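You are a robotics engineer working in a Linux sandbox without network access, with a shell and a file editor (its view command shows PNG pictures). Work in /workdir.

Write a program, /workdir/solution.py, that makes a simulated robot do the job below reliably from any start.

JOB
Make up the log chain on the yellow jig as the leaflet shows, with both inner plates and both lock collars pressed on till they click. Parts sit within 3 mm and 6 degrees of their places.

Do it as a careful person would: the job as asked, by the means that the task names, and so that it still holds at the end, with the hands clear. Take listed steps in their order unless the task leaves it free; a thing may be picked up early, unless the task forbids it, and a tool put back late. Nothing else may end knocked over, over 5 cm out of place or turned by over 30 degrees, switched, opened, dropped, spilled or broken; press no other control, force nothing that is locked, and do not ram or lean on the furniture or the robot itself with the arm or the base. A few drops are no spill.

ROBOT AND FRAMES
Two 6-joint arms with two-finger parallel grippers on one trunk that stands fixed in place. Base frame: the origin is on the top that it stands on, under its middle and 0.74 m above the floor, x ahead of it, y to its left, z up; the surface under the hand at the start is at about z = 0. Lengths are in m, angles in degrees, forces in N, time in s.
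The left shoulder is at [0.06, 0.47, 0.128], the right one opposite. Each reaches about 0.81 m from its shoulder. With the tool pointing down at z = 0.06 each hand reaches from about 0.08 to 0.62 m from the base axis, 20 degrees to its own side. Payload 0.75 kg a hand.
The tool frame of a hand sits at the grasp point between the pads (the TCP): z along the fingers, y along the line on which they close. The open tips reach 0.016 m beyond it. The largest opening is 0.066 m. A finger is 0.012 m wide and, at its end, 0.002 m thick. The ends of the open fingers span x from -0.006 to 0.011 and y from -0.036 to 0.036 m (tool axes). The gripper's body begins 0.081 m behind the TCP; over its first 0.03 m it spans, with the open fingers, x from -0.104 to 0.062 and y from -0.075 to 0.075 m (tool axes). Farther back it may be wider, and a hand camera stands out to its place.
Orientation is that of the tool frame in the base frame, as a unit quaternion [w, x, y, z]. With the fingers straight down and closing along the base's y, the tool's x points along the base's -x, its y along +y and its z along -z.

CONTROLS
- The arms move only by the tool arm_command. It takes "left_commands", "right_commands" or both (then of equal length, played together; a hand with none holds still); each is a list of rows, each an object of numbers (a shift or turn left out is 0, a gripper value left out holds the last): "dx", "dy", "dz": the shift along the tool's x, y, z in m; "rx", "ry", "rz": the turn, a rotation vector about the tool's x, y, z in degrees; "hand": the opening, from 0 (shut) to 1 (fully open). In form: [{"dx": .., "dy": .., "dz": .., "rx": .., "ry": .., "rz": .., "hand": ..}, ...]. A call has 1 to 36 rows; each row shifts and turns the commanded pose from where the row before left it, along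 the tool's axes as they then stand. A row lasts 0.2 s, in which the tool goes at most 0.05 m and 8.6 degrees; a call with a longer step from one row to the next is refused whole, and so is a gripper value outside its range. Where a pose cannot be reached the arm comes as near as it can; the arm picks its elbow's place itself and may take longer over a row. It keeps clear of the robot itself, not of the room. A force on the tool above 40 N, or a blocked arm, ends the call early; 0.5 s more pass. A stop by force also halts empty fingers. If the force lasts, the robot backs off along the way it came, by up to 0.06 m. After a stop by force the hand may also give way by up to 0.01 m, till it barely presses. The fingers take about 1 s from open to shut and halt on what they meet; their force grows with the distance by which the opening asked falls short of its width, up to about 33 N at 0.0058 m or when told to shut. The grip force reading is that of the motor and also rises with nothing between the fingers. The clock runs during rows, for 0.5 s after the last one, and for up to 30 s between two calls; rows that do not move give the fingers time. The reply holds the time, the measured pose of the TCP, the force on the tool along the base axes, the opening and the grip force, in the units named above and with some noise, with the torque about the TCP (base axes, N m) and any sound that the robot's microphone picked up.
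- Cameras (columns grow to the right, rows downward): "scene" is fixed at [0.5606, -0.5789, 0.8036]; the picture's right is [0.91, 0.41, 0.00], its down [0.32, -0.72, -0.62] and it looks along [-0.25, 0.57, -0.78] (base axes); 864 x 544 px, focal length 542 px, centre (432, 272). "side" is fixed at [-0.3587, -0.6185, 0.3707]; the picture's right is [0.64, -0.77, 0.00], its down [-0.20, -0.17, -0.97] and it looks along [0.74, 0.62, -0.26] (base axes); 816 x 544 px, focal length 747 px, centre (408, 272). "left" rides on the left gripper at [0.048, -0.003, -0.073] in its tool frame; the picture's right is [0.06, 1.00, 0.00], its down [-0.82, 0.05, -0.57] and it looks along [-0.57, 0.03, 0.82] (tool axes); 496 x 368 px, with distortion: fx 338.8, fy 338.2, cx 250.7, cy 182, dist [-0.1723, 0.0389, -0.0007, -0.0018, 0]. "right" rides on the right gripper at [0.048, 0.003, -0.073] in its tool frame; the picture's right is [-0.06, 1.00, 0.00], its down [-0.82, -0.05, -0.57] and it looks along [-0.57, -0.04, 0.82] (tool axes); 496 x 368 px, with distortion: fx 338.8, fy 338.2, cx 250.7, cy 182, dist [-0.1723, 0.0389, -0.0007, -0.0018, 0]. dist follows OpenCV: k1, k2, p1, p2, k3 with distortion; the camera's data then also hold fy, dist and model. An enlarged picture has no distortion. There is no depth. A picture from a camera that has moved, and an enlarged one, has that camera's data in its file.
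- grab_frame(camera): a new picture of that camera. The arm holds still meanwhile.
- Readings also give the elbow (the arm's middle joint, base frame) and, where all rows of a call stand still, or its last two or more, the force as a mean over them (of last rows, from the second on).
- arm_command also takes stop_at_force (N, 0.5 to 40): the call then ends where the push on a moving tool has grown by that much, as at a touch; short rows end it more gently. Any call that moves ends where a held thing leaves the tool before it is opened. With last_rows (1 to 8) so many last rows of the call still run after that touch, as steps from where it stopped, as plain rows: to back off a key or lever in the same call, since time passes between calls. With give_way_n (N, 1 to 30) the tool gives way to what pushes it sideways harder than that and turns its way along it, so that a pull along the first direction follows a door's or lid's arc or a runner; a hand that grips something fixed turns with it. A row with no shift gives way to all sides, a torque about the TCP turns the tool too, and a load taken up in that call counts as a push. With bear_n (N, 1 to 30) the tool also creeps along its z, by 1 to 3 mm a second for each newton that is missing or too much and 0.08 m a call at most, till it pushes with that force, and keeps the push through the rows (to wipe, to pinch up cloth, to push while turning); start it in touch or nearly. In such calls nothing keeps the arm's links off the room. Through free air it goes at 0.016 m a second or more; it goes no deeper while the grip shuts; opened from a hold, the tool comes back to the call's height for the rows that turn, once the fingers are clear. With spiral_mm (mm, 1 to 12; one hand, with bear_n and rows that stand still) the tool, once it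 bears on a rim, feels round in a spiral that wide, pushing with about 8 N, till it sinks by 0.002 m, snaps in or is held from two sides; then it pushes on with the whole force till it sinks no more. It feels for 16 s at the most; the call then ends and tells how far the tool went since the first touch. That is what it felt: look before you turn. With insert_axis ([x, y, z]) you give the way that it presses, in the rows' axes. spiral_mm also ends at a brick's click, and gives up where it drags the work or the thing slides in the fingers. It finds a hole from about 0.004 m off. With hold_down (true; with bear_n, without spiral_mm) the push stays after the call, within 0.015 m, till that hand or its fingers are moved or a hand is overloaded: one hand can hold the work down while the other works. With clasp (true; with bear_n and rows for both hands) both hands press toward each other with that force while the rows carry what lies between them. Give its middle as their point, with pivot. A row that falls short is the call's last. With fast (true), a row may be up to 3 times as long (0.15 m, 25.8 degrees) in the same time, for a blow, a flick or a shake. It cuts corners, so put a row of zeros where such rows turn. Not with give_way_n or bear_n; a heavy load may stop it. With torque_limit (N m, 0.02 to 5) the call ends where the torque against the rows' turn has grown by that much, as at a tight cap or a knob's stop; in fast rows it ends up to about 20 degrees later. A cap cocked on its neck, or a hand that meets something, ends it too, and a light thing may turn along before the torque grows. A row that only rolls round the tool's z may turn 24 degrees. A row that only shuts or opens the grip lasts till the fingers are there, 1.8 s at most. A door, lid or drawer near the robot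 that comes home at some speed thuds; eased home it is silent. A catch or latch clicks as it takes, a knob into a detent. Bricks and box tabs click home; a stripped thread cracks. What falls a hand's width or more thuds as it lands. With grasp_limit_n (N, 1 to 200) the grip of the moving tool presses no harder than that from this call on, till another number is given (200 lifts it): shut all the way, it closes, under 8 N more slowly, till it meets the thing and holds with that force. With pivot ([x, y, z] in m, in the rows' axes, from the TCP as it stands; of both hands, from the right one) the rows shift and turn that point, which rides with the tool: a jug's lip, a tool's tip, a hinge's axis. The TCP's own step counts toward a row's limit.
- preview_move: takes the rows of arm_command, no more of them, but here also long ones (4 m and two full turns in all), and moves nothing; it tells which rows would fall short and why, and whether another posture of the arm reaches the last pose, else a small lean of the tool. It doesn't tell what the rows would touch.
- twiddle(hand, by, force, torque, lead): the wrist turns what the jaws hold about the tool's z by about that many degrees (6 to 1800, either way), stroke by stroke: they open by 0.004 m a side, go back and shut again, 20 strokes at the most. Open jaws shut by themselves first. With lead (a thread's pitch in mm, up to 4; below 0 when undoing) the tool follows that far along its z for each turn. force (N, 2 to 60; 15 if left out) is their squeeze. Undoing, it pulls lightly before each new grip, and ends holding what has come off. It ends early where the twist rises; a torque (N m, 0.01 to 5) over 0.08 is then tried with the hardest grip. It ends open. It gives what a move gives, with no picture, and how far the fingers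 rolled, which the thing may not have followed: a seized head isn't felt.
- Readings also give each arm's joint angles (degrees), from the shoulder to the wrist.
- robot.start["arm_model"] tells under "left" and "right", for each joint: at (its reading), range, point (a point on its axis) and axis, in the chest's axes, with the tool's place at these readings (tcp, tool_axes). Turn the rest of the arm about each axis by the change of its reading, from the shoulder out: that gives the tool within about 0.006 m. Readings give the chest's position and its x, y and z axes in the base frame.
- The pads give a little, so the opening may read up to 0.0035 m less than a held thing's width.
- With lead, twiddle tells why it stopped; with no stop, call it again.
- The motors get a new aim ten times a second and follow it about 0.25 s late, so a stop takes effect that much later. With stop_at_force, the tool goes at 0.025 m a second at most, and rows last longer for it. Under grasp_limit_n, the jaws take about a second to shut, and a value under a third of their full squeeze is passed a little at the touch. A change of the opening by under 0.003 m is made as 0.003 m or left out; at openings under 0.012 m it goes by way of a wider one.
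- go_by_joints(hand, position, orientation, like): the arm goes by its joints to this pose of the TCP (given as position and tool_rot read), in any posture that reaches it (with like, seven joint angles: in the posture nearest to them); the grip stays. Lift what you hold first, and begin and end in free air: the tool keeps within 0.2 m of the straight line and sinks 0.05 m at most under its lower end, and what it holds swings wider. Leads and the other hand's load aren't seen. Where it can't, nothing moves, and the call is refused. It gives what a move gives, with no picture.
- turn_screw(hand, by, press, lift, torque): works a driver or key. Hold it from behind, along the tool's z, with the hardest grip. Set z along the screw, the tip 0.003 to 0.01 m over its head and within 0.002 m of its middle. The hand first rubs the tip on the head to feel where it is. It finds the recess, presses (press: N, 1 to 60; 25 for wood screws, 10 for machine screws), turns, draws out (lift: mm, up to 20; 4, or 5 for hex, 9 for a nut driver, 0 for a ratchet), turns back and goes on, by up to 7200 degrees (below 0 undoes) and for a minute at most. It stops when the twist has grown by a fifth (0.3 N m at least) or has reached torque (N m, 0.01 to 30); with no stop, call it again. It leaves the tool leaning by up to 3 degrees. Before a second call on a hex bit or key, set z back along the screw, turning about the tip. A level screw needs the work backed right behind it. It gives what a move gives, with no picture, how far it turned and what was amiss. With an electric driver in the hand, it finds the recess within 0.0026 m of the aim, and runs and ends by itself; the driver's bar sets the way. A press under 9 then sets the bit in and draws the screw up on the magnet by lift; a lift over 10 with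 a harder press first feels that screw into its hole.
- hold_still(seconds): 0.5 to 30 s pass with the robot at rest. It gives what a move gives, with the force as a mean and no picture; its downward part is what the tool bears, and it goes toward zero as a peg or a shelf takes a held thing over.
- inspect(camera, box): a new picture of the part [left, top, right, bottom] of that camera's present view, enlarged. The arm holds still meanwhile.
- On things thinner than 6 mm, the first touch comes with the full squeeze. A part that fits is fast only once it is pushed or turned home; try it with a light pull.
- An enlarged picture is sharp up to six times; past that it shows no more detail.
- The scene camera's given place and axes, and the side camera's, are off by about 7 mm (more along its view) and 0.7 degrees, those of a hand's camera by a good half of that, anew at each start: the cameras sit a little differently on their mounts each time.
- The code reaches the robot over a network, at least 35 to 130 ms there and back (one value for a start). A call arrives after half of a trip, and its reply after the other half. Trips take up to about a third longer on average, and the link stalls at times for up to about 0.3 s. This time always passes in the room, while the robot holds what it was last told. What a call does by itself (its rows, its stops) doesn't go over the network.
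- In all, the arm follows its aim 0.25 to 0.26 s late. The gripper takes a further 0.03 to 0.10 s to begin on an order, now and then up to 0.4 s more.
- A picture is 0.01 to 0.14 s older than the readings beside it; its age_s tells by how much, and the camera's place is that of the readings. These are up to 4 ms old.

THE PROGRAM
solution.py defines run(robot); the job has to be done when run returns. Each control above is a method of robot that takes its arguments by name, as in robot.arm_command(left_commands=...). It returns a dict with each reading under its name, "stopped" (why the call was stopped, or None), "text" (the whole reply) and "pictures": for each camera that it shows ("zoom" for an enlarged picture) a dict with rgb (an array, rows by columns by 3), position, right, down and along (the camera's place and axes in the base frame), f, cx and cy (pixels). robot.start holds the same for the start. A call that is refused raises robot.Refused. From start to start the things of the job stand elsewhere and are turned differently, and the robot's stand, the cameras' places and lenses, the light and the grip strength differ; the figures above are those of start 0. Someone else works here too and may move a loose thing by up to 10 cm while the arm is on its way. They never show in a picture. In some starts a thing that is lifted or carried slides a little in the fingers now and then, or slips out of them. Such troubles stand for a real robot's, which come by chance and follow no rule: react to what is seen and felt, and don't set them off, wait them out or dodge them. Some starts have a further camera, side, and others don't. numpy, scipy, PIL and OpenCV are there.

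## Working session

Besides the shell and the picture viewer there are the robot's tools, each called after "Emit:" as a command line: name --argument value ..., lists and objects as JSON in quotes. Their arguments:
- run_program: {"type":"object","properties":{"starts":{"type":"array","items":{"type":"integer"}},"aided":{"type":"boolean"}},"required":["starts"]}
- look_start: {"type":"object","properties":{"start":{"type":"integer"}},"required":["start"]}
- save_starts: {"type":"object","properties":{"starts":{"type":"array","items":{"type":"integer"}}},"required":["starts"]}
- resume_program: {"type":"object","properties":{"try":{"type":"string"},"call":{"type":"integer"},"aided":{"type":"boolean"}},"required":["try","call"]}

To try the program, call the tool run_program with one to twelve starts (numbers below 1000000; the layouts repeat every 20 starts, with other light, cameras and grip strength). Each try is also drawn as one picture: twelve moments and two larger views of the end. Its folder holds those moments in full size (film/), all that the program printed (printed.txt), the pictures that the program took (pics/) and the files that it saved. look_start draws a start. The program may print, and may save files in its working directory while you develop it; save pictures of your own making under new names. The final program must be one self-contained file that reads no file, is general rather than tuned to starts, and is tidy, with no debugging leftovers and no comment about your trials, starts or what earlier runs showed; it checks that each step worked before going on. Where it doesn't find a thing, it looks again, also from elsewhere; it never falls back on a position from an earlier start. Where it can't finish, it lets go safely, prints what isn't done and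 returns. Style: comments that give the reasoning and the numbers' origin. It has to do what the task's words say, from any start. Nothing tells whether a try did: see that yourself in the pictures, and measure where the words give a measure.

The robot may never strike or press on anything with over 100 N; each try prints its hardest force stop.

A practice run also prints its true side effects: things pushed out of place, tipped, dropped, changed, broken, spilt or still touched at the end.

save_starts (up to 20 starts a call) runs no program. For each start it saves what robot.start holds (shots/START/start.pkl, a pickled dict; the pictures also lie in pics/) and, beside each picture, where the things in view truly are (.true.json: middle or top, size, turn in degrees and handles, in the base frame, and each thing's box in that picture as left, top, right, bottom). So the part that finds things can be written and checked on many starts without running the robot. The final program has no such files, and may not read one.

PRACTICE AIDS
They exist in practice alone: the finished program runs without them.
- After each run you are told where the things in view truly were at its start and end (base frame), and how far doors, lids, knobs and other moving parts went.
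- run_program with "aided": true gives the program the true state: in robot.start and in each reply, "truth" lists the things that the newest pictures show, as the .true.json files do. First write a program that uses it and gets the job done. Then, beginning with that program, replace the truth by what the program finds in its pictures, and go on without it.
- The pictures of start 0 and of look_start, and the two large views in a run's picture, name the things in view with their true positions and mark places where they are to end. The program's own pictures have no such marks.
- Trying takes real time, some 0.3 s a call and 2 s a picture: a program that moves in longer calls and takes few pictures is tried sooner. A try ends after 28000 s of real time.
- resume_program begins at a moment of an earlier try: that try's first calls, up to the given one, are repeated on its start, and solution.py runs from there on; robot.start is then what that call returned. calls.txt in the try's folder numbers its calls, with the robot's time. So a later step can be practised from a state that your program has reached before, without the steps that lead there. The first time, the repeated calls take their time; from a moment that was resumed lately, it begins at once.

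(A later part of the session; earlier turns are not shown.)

```bash
cd /workdir; cat src/g_bench.py; cat tmp/t_146.py
```

```text
# ======== The table as a whole

class Bench:
    """The arms, and what their cameras and the fixed one have shown of the table."""

    PARKED = np.array([0, -5, 100, 0, 85, 0]) * DEG      # drawn in over the arm's own side
    # The calibration's views of the jig: the wrist's roll and the tool's lean. Together
    # they swing each joint far enough to tell its offset from the others'.
    TOUR = ((-60, (0, 0)), (-100, (-16, 0)), (-140, (0, 15)), (-60, (16, 0)), (-20, (0, -15)),
            (40, (-16, 0)), (90, (16, 0)), (140, (0, -15)), (120, (0, 15)))

    def __init__(self, robot):
        self.robot = robot
        self.arms = [Arm(robot, side) for side in ("left", "right")]
        self.jig, self.fixtures = None, []
        self.loose, self.chain = [], []          # parts that lie about, and parts in their places
        self.searches, self.vain_eyes = 0, []    # how many there were; from where a close look has missed its part
        self.area = np.array([[10, -480], [600, 480]], float)    # of the table, as far as the arms reach
        self.scene = View(robot.start["pictures"]["scene"], camera_pose(robot.start["pictures"]["scene"]))
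        # Until the table has been surveyed, anything may stand on it up to 120 mm, and more far out.
        self.unknown = [block(rectangle(-100, 900, -900, 900), 120),
                        Body(Shape().solid(np.vstack([raised(rectangle(x, 900, -900, 900), z)
                                                      for x, z in ((430, 0), (620, 270))])), pose())]

    def standing(self):
        """What stays where it is."""
        return [self.jig, *self.fixtures, *self.chain]

    def parts(self, kind):
        return [part for part in self.loose if part.kind is kind]

    def missing(self, kind):
        placed = self.chain + [arm.held for arm in self.arms if arm.held]
        return kind.count - sum(part.kind is kind for part in self.loose + placed)

    def room(self, but=()):
        """Everything on the table, with the robot's own pole and feet. A wall may stand right
        beside either foot, and one stands behind the leaflets, beyond the fingers' reach."""
        feet = np.array([carry(arm.foot, arm.linkage.shoulder) for arm in self.arms])
        pole = feet.mean(axis=0) * (1, 1, 0) - X * self.arms[0].linkage.shoulder[0]
        fixed = [block(circle(*pole[:2], 55, 10), 700), block(rectangle(730, 900, -900, 900), 700)]
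        for arm, (x, y, _) in zip(self.arms, feet):
            fixed += [block(circle(x, y, 75, 10), 150), block(circle(x, y, FOOT, 10), 12),
                      block(rectangle(-200, 900, y + arm.outward * FOOT, arm.outward * 900), 700)]
        return Room([body for body in fixed + self.unknown + self.standing() + self.loose if body and body not in but])

    # ---- getting about

    def handiest(self, point):
        return min(self.arms, key=lambda arm: strain(arm, point) + apart(arm.linkage.shoulder, point) / 1000)

    def park(self, arm):
        if not arm.parked:
            arm.travel(self.PARKED, self.room(), OPENING)
            arm.parked = True

    def go(self, arm, q, gap=None):
        """Only one arm is out at a time."""
        for other in self.arms:
            if other is not arm:
                self.park(other)
        # Loose parts may have been moved, so the way leads over the tallest of them.
        arm.travel(q, self.room(), gap, max((part.shape.corners[:, 2].max() for part in self.loose), default=12) + 8)

    def visit(self, arm, point, distance, sight, cost):
        """Go to the cheapest free place from which the arm's camera sees a point; say whether there is one."""
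        room = self.room()
        ranked = sorted(arm.stations(point, distance, sight), key=lambda station: cost(*station))
        stations = ((q, arm.bodies(q, OPENING)) for q, _ in ranked)
        for q in itertools.islice((q for q, bodies in stations if lowest(bodies) > 30 and room.clearance(bodies) > 15), 3):
            with contextlib.suppress(Blocked):
                self.go(arm, q, OPENING)
                return True
        return False

    def outlooks(self, arm):
        """Points that wide views are centred on to cover all that the arm reaches."""
        fan = [(450, angle) for angle in (-68, -45, -22, 2)] + [(270, angle) for angle in (0, -35, -70)]
        return [arm.linkage.shoulder * (1, 1, 0) + turn(Z * arm.outward * angle * DEG) @ X * radius for radius, angle in fan]

    def wide_view(self, arm, point, roll=0, distance=330):
        if self.visit(arm, point, distance, 32, lambda q, lean: abs(q[5] / DEG - roll) + 2 * math.hypot(*lean)):
            return arm.look()

    def scene_view(self, points=None):
        """The fixed camera's picture, enlarged to take in these points; None if they are out of its view."""
        pixels = self.scene.project(points) if points is not None else np.array([(0, 0), self.scene.size])
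        box = np.clip([pixels.min(axis=0), pixels.max(axis=0)], 0, self.scene.size)
        if (box[1] - box[0]).min() > 50:
            return photograph(self.robot, "scene", box, self.scene.pose, self.scene.table)

    def tiles(self):
        """The table in eight areas, each of which the fixed camera enlarges about twice."""
        xs, ys = np.linspace(*self.area[:, 0], 3), np.linspace(*self.area[:, 1], 5)
        return [np.array([[x0, y0], [x1, y1]]) for x0, x1 in zip(xs, xs[1:]) for y0, y1 in zip(ys, ys[1:])]

    def scan(self, tile, fallen=None):
        view = self.scene_view(np.vstack([raised(rectangle(*(tile + [[-30], [30]]).T.ravel()), z) for z in (0, 50)]))
        if view:
            self.examine(view, tile, fallen=fallen)

    # ---- the first look round

    def survey(self):
        for arm in self.arms:
            arm.regain_aim()
            arm.glide([arm.q, np.r_[arm.q[0], self.PARKED[1:5], arm.q[5] / 2], self.PARKED], OPENING)
            arm.parked = True
        aligned, views = self.locate_jig(), []
        for arm in self.arms:
            self.calibrate(arm)
            for point in self.outlooks(arm):
                views += filter(None, [self.wide_view(arm, point)])
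                aligned = aligned or self.align_scene(self.jig.pose)
            self.park(arm)
        for kind in FIXTURES:
            for fixture in find_fixtures(kind, views, self.area + [[0, -300], [0, 300]], self.jig, self.standing()):
                self.fixtures.append(fixture)
                for view in views:
                    view.claim(fixture, self.standing())
        # Another job's washers and collars lie from 480 mm to the right of the jig on.
        self.area[0, 1] = max(self.area[0, 1], self.jig.pose[1, 3] - 440)
        for tile in self.tiles():
            self.scan(tile)
        for view in views:
            self.examine(view, view.footprint(self.area))
        self.unknown = []

    def locate_jig(self):
        """The jig anchors all poses, as the fixed camera sees it or, if a parked arm
        hides it, as a hand's does. Says whether it was the fixed camera."""
        whole = self.scene_view()
        self.scene.table = whole.table_colour(self.area)
        rough = find_yellow_bar(whole, np.arange(-180, 0, 3) * DEG)
        if rough is not None and self.align_scene(rough):
            return True
        for arm in self.arms:
            for point in self.outlooks(arm):
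                if (view := self.wide_view(arm, point)) and (found := find_jig(view)):
                    self.jig = Body(JIG, levelled(found[0], 0))
                    return False
        raise Setback("the jig is not to be seen")

    def align_scene(self, rough):
        """Fit the fixed camera to the jig and say whether it sees that near this pose."""
        view = self.scene_view(carry(rough, JIG.corners[:8] * (1.3, 3, 1)))
        if not (found := view and find_jig(view)):
            return False
        seen = Body(JIG, levelled(found[0], 0, view.eye))
        fit([view], [seen], {view: sureness([7, 7, 12], 0.7), seen: level_sureness(50, 10)}, reaches=(10, 5, 3))
        self.jig = self.jig or seen
        self.scene.pose = self.jig.pose @ inverse(seen.pose) @ view.pose
        return True

    def calibrate(self, arm):
        """Learn the arm's errors from views of its fingers and of the jig."""
        point = self.jig.pose[:3, 3] + (0, 20 * arm.outward, JIG_TOP)
        for roll, wanted in self.TOUR * 2:
            jigs = sum(jig is not None for _, jig, *_ in arm.sightings)
            if jigs == len(self.TOUR):
                break
            if not self.visit(arm, point, 260, 19,
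                              lambda q, lean: abs(q[5] / DEG - roll * arm.outward) + 2 * math.dist(lean, wanted)):
                continue
            view = arm.look(self.jig.placed(JIG.corners[:8] * (1.1, 1.5, 1)) if jigs > 1 else None)
            if arm.table is None:
                arm.table = view.table_colour(self.area)
            # At first the camera may sit 5 mm from where it is said to.
            starts = itertools.product((-5, 0, 5), (-4, 0, 4), (0,)) if jigs == len(arm.sightings) else [(0, 0, 0)]
            if found := find_fingers(view, starts):
                arm.learn(view, *found)
            view.pose, view.blinds[0].pose = arm.tool() @ arm.mount, arm.tool()
            if found := find_jig(view, self.jig.pose):
                arm.learn(view, *found, self.jig)
        if jigs < 4:
            raise Setback(f"the {arm.side} hand's camera doesn't make out the jig")

    # ---- keeping track of the loose parts

    def examine(self, view, area, target=None, fallen=None):
        """Bring the list of loose parts up to date with a view. A close one, of a target, overrules all before it."""
        scene, close = self.standing(), target is not None
        visible = {part: view.support(part, scene + self.loose)[1] for part in self.loose}
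        known = [part for part in self.loose if visible[part] > 0.3]
        found = find_parts(view, area, known, scene, close, fallen)
        if close and not any(new.kind is target.kind and apart(new.middle, target.middle) < 20 for new in found):
            found = find_parts(view, area, known, scene, close, target.kind)
        # The arms' feet are as dark as the plates, and as straight-edged.
        for new in (new for new in found if all(apart(new.middle, arm.linkage.shoulder) > FOOT + 15 for arm in self.arms)):
            twins = [part for part in visible if part.kind is new.kind and apart(part.middle, new.middle) < 20]
            part = min(twins, key=lambda part: apart(part.middle, new.middle), default=new)
            if part is new:
                self.loose.append(new)
            elif close or new.score > part.score:
                part.pose, part.score = new.pose, new.score + close
            part.evidence += new.score - 0.4 + close
            visible.pop(part, None)
        # Absence tells only in a hand's camera (in the fixed one an arm may be in the way), and not edge on.
        for part in visible if view.blinds else ():
            if visible[part] > 0.7 and abs(unit(view.eye - part.middle) @ part.facing) > 0.5:
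                part.evidence = min(part.evidence - 0.2, -1 if close else math.inf)
        self.loose = sorted((part for part in self.loose if part.evidence > 0), key=lambda part: -part.evidence)
        for kind in PARTS:
            while self.missing(kind) < 0:
                self.loose.remove(self.parts(kind)[-1])

    def close_view(self, arm, point, reach, q, facing=Z, distance=190):
        """A picture of the square round a point, taken from near the joint angles q."""
        def cost(other, lean):
            eye = (arm.tool(other) @ arm.mount)[:3, 3]
            # Seen square on, a part shows no flanks, which tell its height and tilt; edge on, it hardly shows at all.
            slant = math.acos(abs(unit(eye - point) @ facing)) / DEG
            return (np.abs(other - q).sum() / DEG + math.hypot(*lean) + 80 * (slant < 12) + 5 * max(0, slant - 45)
                    + 100 * sum(math.dist(eye, vain) < 60 for vain in self.vain_eyes))

        if not self.visit(arm, point, distance, 28, cost):
            raise Setback("there is no place to look from")
        return arm.look(box_round(point, reach))

    def look_closely(self, part, arm=None, q=None):
        """See a part and its neighbours, if possible from near where the joint angles q would grip it."""
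        arm = arm or self.handiest(part.middle)
        view = self.close_view(arm, part.middle, part.kind.radius + 40, arm.q if q is None else q, part.facing)
        for fixture in self.fixtures:
            if fixture.distance([part.middle], 80) < 80:
                fit([view], self.standing(), {fixture: level_sureness(1.5, 0.3)}, [fixture], (10, 5))
        part.score = min(part.score, 0.99)
        self.examine(view, box_round(part.middle, part.kind.radius + 40)[[0, 3], :2], part)
        if part in self.loose and part.score < 1:
            self.loose.remove(part)
        if part not in self.loose:
            self.vain_eyes.append(view.eye)
            raise Setback("it isn't where it was")
        part.sight = unit(view.eye - part.middle)

    def search(self, kind, near):
        """Look for a missing part: where it was last, then with the fixed camera, then square by square."""
        def glance(roll):
            if view := self.wide_view(self.handiest(near), near, roll, 260):
                self.examine(view, view.footprint(self.area), fallen=kind)

        def scan(tile):
            for arm in self.arms:
                self.park(arm)
            self.scan(tile, kind)

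        def peer(point):
            arm = self.handiest(point)
            with contextlib.suppress(Setback):
                view = self.close_view(arm, point, 95, arm.q, facing, 260)
                self.examine(view, np.clip(box_round(point, 85)[[0, 3], :2], *self.area), fallen=kind)

        # What leans hides its face from some sides, so each search looks from other ones.
        bearing, self.searches = 100 * self.searches, self.searches + 1
        near, facing = near * (1, 1, 0), turn(Z * bearing * DEG) @ turn(Y * 70 * DEG) @ Z
        grid = raised(list(itertools.product(*(np.arange(low + 70, high, 150) for low, high in self.area.T))), 0)
        looks = [(glance, math.remainder(bearing + roll, 360)) for roll in (0, 120, -120)]
        looks += [(scan, tile) for tile in sorted(self.tiles(), key=lambda tile: apart(tile.mean(axis=0), near))]
        looks += [(peer, point) for point in sorted(grid, key=lambda point: apart(point, near))]
        missing, refuted = self.missing(kind), []
        for action, how in looks:
            known = self.parts(kind)
            action(how)
            # Among so many stances some fit by chance, so each find has to bear a close look.
            while suspects := [part for part in self.parts(kind) if part not in known]:
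                known.append(part := suspects[0])
                if all(apart(part.middle, other.middle) > 15 or abs(part.facing @ other.facing) < 0.85 for other in refuted):
                    with contextlib.suppress(Setback):
                        self.look_closely(part)
                        continue
                refuted.append(part)
                self.loose = [other for other in self.loose if other is not part]
            if self.missing(kind) < missing:
                return
        raise Lost(f"no {kind.name} is to be seen")


exec(open('/workdir/dev/boot.py').read());exec(open('dev/data.py').read())
run='runs/029_start146'
log,notes,V,jig=open2(run);B=state(run,437)
ims=[]
for i,j in ((440,440),(445,440),(455,455),(459,455),(469,469),(473,469)):
    v=V[i];P=[p[1] for n in notes if n[1]=='loose' and n[0]==j for p in n[2] if p[0]=='spur plate'][0]
    t=Thing(SPUR_PLATE,P);s=420/v.size[0];im=cv2.resize(v.rgb,None,fx=s,fy=s)
    for x,y in v.visible_edges(t,[],3)[1]*s: cv2.circle(im,(int(x),int(y)),1,(0,255,0),-1)
    im=cv2.resize(im,(420,320));cv2.putText(im,str(i),(5,20),0,0.7,(255,255,255),2);ims.append(im)
cv2.imwrite('tmp/a.png',np.vstack([np.hstack(ims[0::2]),np.hstack(ims[1::2])])[...,::-1])
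for i in range(444,451):
    r=log[i][2]
    if 'right_position' in r: print(i,log[i][0],np.array(r['right_position'])*1000,r['right_force'],r['right_joint angles'])
```

```bash
cd /workdir; cat src/i_job.py
```

```text
# ======== The job

PATIENCE = 20                            # setbacks in a row before the job is given up
OVER_PINS = JIG_TOP + PIN_TOP + 8


class Job:
    """Takes the parts one by one and fits them, looking before and after each move."""

    def __init__(self, bench):
        self.bench = bench
        self.last_seen = {}                  # by kind, where a part was that has gone missing
        self.fumbles = 0                     # grips in a row that have failed

    def fill(self, slots):
        patience, shaken = PATIENCE, False
        while slots:
            count = len(slots)
            try:
                if shaken:
                    shaken = False
                    self.recover()
                self.advance(slots)
            except Setback as trouble:
                print(f"{slots[0].kind.name}: {trouble}")
                patience, shaken = patience - (3 if isinstance(trouble, Lost) else 1), True
                if patience <= 0:
                    raise
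            if len(slots) < count:
                patience = PATIENCE

    def advance(self, slots):
        """Press a part home, bring one into its slot, or lay one where it can be taken better."""
        for slot in slots:
            if slot.unpressed:
                self.press(slot)
                return slots.remove(slot)
        if slots[0].kind is BUSH_LINK and sum(slot.descents for slot in slots) >= 4:
            # The pin link lies loose in its pocket, and a link that snags on it can lift it on to a rib.
            self.bench.loose += self.bench.chain
            self.bench.chain.clear()
            return slots.clear()
        arm = next((arm for arm in self.bench.arms if arm.held), None) or self.fetch(slots)
        if arm.held.kind is not slots[0].kind:
            return self.lay_down(arm, best_spot(self.bench, arm, [], self.bench.parts(slots[0].kind)))
        placing = best_placing(arm, arm.in_hand, arm.hold, slots, self.bench.room())
        if placing and placing.cost < RELAY + 1 + arm.held.relays and arm.misfits < 2:
            arm.misfits += 1
            self.put(arm, placing.slot, placing.spin)
            if not placing.slot.unpressed:
                slots.remove(placing.slot)
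        else:
            self.lay_down(arm, best_spot(self.bench, arm, slots))

    def recover(self):
        """Note what has been dropped, and bring the hand up over the chain's pins."""
        for arm in self.bench.arms:
            if arm.has_dropped():
                self.last_seen[arm.held.kind], arm.held = arm.tool()[:3, 3], None
                arm.set_gap(arm.hold.width + RELEASE)
            if not arm.parked and lowest(arm.bodies()) < OVER_PINS:
                arm.rise(OVER_PINS - lowest(arm.bodies()))

    # ---- taking

    def fetch(self, slots):
        """Take up a part for one of the slots, or one that is in the way: on the jig, or hemming those in."""
        bench, kind = self.bench, slots[0].kind
        while bench.missing(kind):
            bench.search(kind, self.last_seen.get(kind, bench.jig.pose[:3, 3]))
        parts = [part for part in bench.parts(kind) if self.on_the_jig(part)] or bench.parts(kind)
        if strays := [part for part in bench.loose if part.kind is not kind and part.score > 1 and self.on_the_jig(part)]:
            parts, slots = strays[:1], []
        grip = best_grip(bench, bench.arms, parts, slots)
        if not grip:
            grip, slots = self.grip_on_blocker(parts, slots), []
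        if not grip or self.fumbles >= 3:
            self.draw_out(grip.part if grip else min(parts, key=lambda part: part.relays))
            raise Setback("it can't be taken where it lies")
        arm, part = grip.arm, grip.part
        self.last_seen[part.kind] = part.middle
        bench.look_closely(part, arm, arm.joints(grip.tool))
        for _ in range(3):
            grip = best_grip(bench, [arm], [part], slots)
            if not grip:
                raise Setback("no grip is free after all")
            height = self.clear_height(grip.tool, grip.gap, bench.room())
            bench.go(arm, arm.reachable(lifted(grip.tool, height + RUN_UP / 2)), grip.gap)
            arm.settle(lifted(grip.tool, height), [PINCH], 1.1, tries=3)
            if (tool := self.last_look(grip)) is not None:
                self.pick(grip._replace(tool=tool), height)
                return arm
        raise Setback("it looks different each time")

    def on_the_jig(self, part):
        return part.middle[2] > JIG_TOP and self.bench.jig.distance([part.middle * (1, 1, 0)], 5) < 5

    def grip_on_blocker(self, parts, slots):
        """The best grip on a part without which one of these could be taken."""
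        bench, grips = self.bench, []
        for other, part in itertools.product(bench.loose, parts):
            near = other is not part and apart(other.middle, part.middle) < 150
            if near and best_grip(bench, bench.arms, [part], slots, but=[other]):
                grips.append(best_grip(bench, bench.arms, [other], []))
        return min(filter(None, grips), key=lambda grip: grip.cost, default=None)

    def draw_out(self, part):
        """Move a part over the table with the fingertips, unless a close look shows that it can be taken."""
        bench = self.bench
        bench.look_closely(part)
        if self.fumbles < 3 and best_grip(bench, bench.arms, [part], []):
            return
        self.fumbles, part.relays = 0, part.relays + 1
        _, arm, tool, gap, shift = best_draw(bench, part)
        height = self.clear_height(tool, gap, bench.room())
        bench.go(arm, arm.reachable(lifted(tool, height + RUN_UP / 2)), gap)
        arm.settle(lifted(tool, height), [PINCH], 1.1, tries=3)
        arm.lower(lifted(tool, height), tool)
        part.pose = pose(shift) @ part.pose
        self.last_seen[part.kind] = part.middle
        arm.wipe(shift, height + 20)
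        bench.look_closely(part, arm)

    def clear_height(self, tool, gap, room):
        """From how high over a pose the hand has room for its run-up."""
        clearances = [room.clearance(hand_at(lifted(tool, height), gap), 11) for height in range(6, 90, 6)]
        return 12 + 6 * max((i for i, clearance in enumerate(clearances) if clearance < clearances[-1] - 1), default=0)

    def last_look(self, grip):
        """See the part between the open fingers, as it may have been moved meanwhile. Returns the grip's
        corrected pose, or None if this nearer view shows it lying otherwise and a new grip is needed."""
        bench, part = self.bench, grip.part
        view = grip.arm.look(np.vstack([part.placed(part.shape.corners), box_round(part.middle, 24)]))
        planned, scene = part.pose, bench.standing() + bench.loose
        fit([view], scene, {part: sureness([2, 2, 0.5], [0.5, 0.5, 2])}, [part], (16, 8, 4))
        shifted, support = part.pose, view.support(part, scene)[0]
        if support < 0.6:
            # The picture before has told its distance worst, so it is sought along that line of sight.
            starts = [(support + 0.1, shifted)]
            for distance in (-8, -4, 4, 8):
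                part.pose = pose(part.sight * distance) @ planned
                fit([view], scene, {part: sureness(2, 3)}, [part], (16, 8, 4))
                starts.append((view.support(part, scene)[0], part.pose))
            part.pose = max(starts, key=lambda start: start[0])[1]
            part.come_to_rest(view, scene)
            if view.support(part, scene)[0] > max(support + 0.15, 0.5):
                return None
        part.pose = shifted
        if support < 0.3:
            bench.loose.remove(part)
            raise Setback("it isn't between the fingers")
        return pose(part.placed(grip.hold.top) - carry(planned, grip.hold.top)) @ grip.tool

    def pick(self, grip, height):
        bench, (_, arm, part, hold, tool, gap) = self.bench, grip
        if arm.miss(lifted(tool, height), [PINCH]) > 1.5:
            arm.settle(lifted(tool, height), [PINCH], 1.1, tries=3)
        part.failed_grips.append(pose(-part.middle) @ tool)
        self.fumbles += 1
        # On a thin part the tips are sent 1 mm deeper, to be sure that they touch what it lies on. Where
        # the part slopes, the lower finger lands early; the arm's spring takes it down as it closes.
        early = max(0, -fingertip_height(tool, gap + 2 * TIP_THICKNESS))
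        short = arm.lower(lifted(tool, height), lifted(tool, early / 2 - (hold.height < 6))) - early / 2
        if short > 3 and fingertip_height(inverse(part.pose @ hold.pose) @ arm.tool(), hold.width) > -2.5:
            raise Setback(f"the fingers landed on something, {short:.0f} mm too high")
        arm.set_gap(0)
        if not -4.5 < arm.gap - hold.width < 1.5:
            width = arm.gap
            arm.set_gap(gap)
            raise Setback(f"the fingers closed to {width:.0f} mm")
        in_hand = inverse(arm.tool()) @ part.pose
        arm.held, arm.hold, arm.in_hand = part, hold, pose(-Y * carry(in_hand, hold.top)[1]) @ in_hand
        arm.misfits = self.fumbles = 0
        bench.loose.remove(part)
        arm.rise(max(height + 6, OVER_PINS - lowest([part]) if self.on_the_jig(part) else 0))
        if not self.check_hand(arm, arm.look(carry(arm.tool() @ arm.in_hand, part.shape.corners)), fresh=True):
            arm.lower(arm.tool(), lifted(tool, 1))
            self.let_go(arm, height)
            raise Setback("it isn't to be made out in the fingers")
        part.failed_grips.clear()

    def check_hand(self, arm, view, fresh=False):
        """Fit the held part, which may have slid or swung in the fingers, and say whether it is made out. Over
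        the chain other edges lie near its own, so after the first fit a new pose has to be clearly the better."""
        if arm.has_dropped():
            raise Setback("it slipped out of the fingers")
        tool, found = arm.tool(), arm.bodies()[-1]
        best = -1 if fresh else view.support(found, [])[0] + 0.04
        slides = [pose(shift) for shift in ((0, 0, 0), (2.5, 0, 0), (-2.5, 0, 0), (0, 0, 3), (0, 0, 6), (5, 0, 0), (-5, 0, 0))]
        turns = [(0, y, z) for y in range(-32, 33, 8) for z in (range(-18, 19, 6) if arm.held.kind.period else (0,))]
        turns += [(x, 0, 0) for x in (8, -8, 18, -18, 30, -30)]
        swings = [pose(PINCH, np.array(angles) * DEG) @ pose(-PINCH) for angles in sorted(turns, key=np.linalg.norm)]
        for change in slides + swings:
            held = Body(arm.held.shape, tool @ change @ arm.in_hand)
            fit([view], [held], {held: sureness(2, 3)}, reaches=(24, 12, 6, 4))
            support = view.support(held, [])[0]
            if support > best + 0.05:
                best, found = support, held
            if best > 0.55:
                break
        self.held_rating = best  # DEBUG
        # True fits rate 0.45 to 0.85, chance ones on what lies behind the part under 0.4.
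        if best < 0.42:
            return False
        arm.in_hand = inverse(tool) @ found.pose
        view.blinds.append(found)
        return True

    # ---- putting

    def check_chain(self, view):
        """Fit the camera to the jig and the parts on it. Returns the pose that takes
        the bench's coordinates to where the arm's readings have things here."""
        bench, read = self.bench, view.pose
        free = {view: sureness(1.5, 0.25), **{part: level_sureness(0.5, 0.5) for part in bench.chain}}
        fit([view], [bench.jig, *bench.chain], free, reaches=(16, 8, 4))
        return read @ inverse(view.pose)

    def sight(self, arm, slot, spin):
        """The tool's pose that seats the held part, from one picture of both."""
        seat = slot.seat()
        view = arm.look(np.vstack([carry(arm.tool() @ arm.in_hand, slot.kind.shape.corners),
                                   box_round(seat[:3, 3], slot.kind.radius + 22)]))
        if not self.check_hand(arm, view):
            raise Setback("it isn't to be made out in the fingers")
        return self.check_chain(view) @ slot.seat() @ spin @ inverse(arm.in_hand)

    def put(self, arm, slot, spin):
        part, arm.clicked = arm.held, False
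        try:
            self.insert(arm, slot, spin)
            self.let_go(arm, slot.entry + 8)
        except Setback:
            # What slips out of the fingers over its place may well have fallen into it.
            if not arm.has_dropped() or apart(arm.bodies()[-1].pose[:3, 3], slot.seat()[:3, 3]) > 15:
                raise
            self.recover()
        waits = slot.pressed and not arm.clicked
        self.verify(arm, part, slot, lifted(slot.seat(), CATCH * waits))
        slot.unpressed = part if waits else None

    def insert(self, arm, slot, spin):
        bench, part = self.bench, arm.held
        goal, seat = slot.seat() @ spin @ inverse(arm.in_hand), slot.seat()[2, 3]
        wait, shaft = slot.rims[0] + 3 - seat, slot.entry + 2 - slot.rims[0]
        holes = part.kind.holes
        bench.go(arm, arm.reachable(lifted(goal, wait + shaft + RUN_UP / 2)))
        arm.settle(lifted(goal, wait + shaft), carry(arm.in_hand, holes), 1, tries=1)
        goal = self.sight(arm, slot, spin)
        for attempt in range(5):
            aimed = goal
            arm.settle(lifted(aimed, wait), carry(arm.in_hand, holes), slot.play / 3, 4, shaft)
            goal = self.sight(arm, slot, spin)
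            if arm.miss(lifted(goal, wait), carry(arm.in_hand, holes)) < slot.play * (0.45 + 0.2 * attempt):
                break
            # A stretched arm may sag till the part rests on the rims, where friction holds it aside.
            wait -= min(0, arm.short_of(lifted(goal, wait)))
        else:
            raise Setback("it can't be held over its place")
        aimed = lifted(aimed, goal[2, 3] - aimed[2, 3])
        drop = max(0, slot.floor - fingertip_height(aimed, arm.hold.width))
        # It is tried 5 mm past each rim before it goes on, so a snag is met with a few newtons only.
        height, slot.descents = wait, slot.descents + 1
        for rim in slot.rims:
            if rim - 5 - seat > drop + 2:
                start, height = height, rim - 5 - seat
                if self.work_down(arm, lifted(aimed, start), lifted(aimed, height), 1) and part.kind.period:
                    # A long part gives way by swinging in the fingers, so only a picture tells if it is on.
                    self.check_hand(arm, arm.look(arm.bodies()[-1].placed(part.shape.corners)))
                    if arm.bodies()[-1].placed(holes)[:, 2].max() > rim - 3:
                        raise Setback("one end has caught on a rim")
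        # On a rim it would stand 4 mm high, at a push fit's catch 1 mm.
        self.work_down(arm, lifted(aimed, height), lifted(aimed, drop), 2.5)

    def work_down(self, arm, start, goal, slack):
        """Lower the part, and wiggle it if it stops more than `slack` short. Returns whether it did."""
        snagged = arm.lower(start, goal) > slack
        for radius in (3, 4.5):
            if arm.short_of(goal) > slack:
                arm.wiggle(goal, radius)
        if arm.short_of(goal) > slack:
            raise Setback(f"it stops {arm.short_of(goal):.0f} mm short")
        return snagged

    def press(self, slot):
        """Push a part home with the fingertips on its top: held by its sides, it would slide
        in the fingers at about the force that the click takes (20 N)."""
        bench, part = self.bench, slot.unpressed
        if len(slot.failed_presses) >= 3:
            bench.chain.remove(part)
            bench.loose.append(part)
            slot.unpressed, slot.failed_presses = None, []
            raise Setback("it has to be put on anew")
        arm, planned = best_press(bench, slot)
        slot.failed_presses.append(planned)
        height, in_slot = max(6, OVER_PINS - fingertip_height(planned, PRESSING_GAP)), inverse(slot.seat()) @ planned
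        bench.go(arm, arm.reachable(lifted(planned, height + RUN_UP / 2)), PRESSING_GAP)
        arm.settle(lifted(planned, height), [PINCH], 1, tries=1)
        goal = self.check_chain(arm.look(box_round(part.middle, part.kind.radius + 22))) @ slot.seat() @ in_slot
        arm.settle(lifted(goal, 6), [PINCH], 0.8, shaft=height - 6)
        arm.clicked = False
        arm.lower(lifted(goal, 6), goal)
        arm.press(goal)
        if not arm.clicked:
            # One hole may be resting on its bush's rim.
            arm.wiggle(goal, 3, 6)
            arm.press(goal)
        arm.rise(height + 6)
        if not arm.clicked:
            raise Setback("it doesn't click")
        part.pose = levelled(part.pose, slot.seat()[2, 3])

    def let_go(self, arm, height):
        arm.set_gap(arm.hold.width + RELEASE)
        arm.held = None
        arm.rise(max(15, height - fingertip_height(arm.tool(), arm.gap)))

    def verify(self, arm, part, slot, place):
        """See that the part lies in its place. If it doesn't, it is a loose part again."""
        bench, scene = self.bench, self.bench.standing()
        self.last_seen[part.kind] = place[:3, 3]
        part.pose = place
        bench.loose.append(part)
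        view = bench.close_view(arm, part.middle, part.kind.radius + 35, arm.q)
        view.blinds.append(part)
        self.check_chain(view)
        view.blinds.pop()
        best = part.find_over(view, scene, slot.snags())
        found = part.pose
        self.verdict = best, six(inverse(place) @ found)  # DEBUG
        if best < 0.42:
            bench.loose.remove(part)
            raise Setback("it isn't in its place")
        # One picture tells the height to about 2 mm; what has caught on a rim lies 4 mm high or more.
        level = levelled(found, place[2, 3], view.eye)
        aside = np.linalg.norm(carry(level, part.kind.holes) - carry(place, part.kind.holes), axis=1).max()
        if found[2, 3] - place[2, 3] > 3 or aside > slot.aside or lean_of(found) > slot.aslant:
            raise Setback("it hasn't gone home")
        part.pose = level
        bench.loose.remove(part)
        bench.chain.append(part)

    def lay_down(self, arm, tool):
        bench, part = self.bench, arm.held
        height = max(20, self.clear_height(tool, arm.gap + RELEASE, bench.room()))
        bench.go(arm, arm.reachable(lifted(tool, height + RUN_UP / 2)))
        arm.settle(lifted(tool, height), [PINCH], 1.5, tries=2)
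        arm.lower(lifted(tool, height), lifted(tool, -0.5))
        part.pose = levelled(arm.tool() @ arm.in_hand, 0)
        part.relays += 1
        self.let_go(arm, height)
        bench.loose.append(part)

    def withdraw(self):
        """Lay down whatever is still held and draw both hands back."""
        for arm in self.bench.arms:
            for _ in range(3):
                try:
                    self.recover()
                    if arm.held:
                        self.lay_down(arm, best_spot(self.bench, arm, []))
                    self.bench.park(arm)
                    break
                except Setback as trouble:
                    print(f"{arm.side} hand: {trouble}")


def run(robot):
    bench = Bench(robot)
    job, undone = Job(bench), PARTS
    try:
        bench.survey()
        for slots in leaflet_steps(bench):
            undone = PARTS[PARTS.index(slots[0].kind):]
            job.fill(slots)
        undone = ()
    except (Setback, robot.Refused) as trouble:
        print(f"Giving up: {trouble}. Not done: {', '.join(kind.name for kind in undone)}.")
    job.withdraw()
    if not undone:
        print("The chain is made up; both inner plates and both collars have clicked.")
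```

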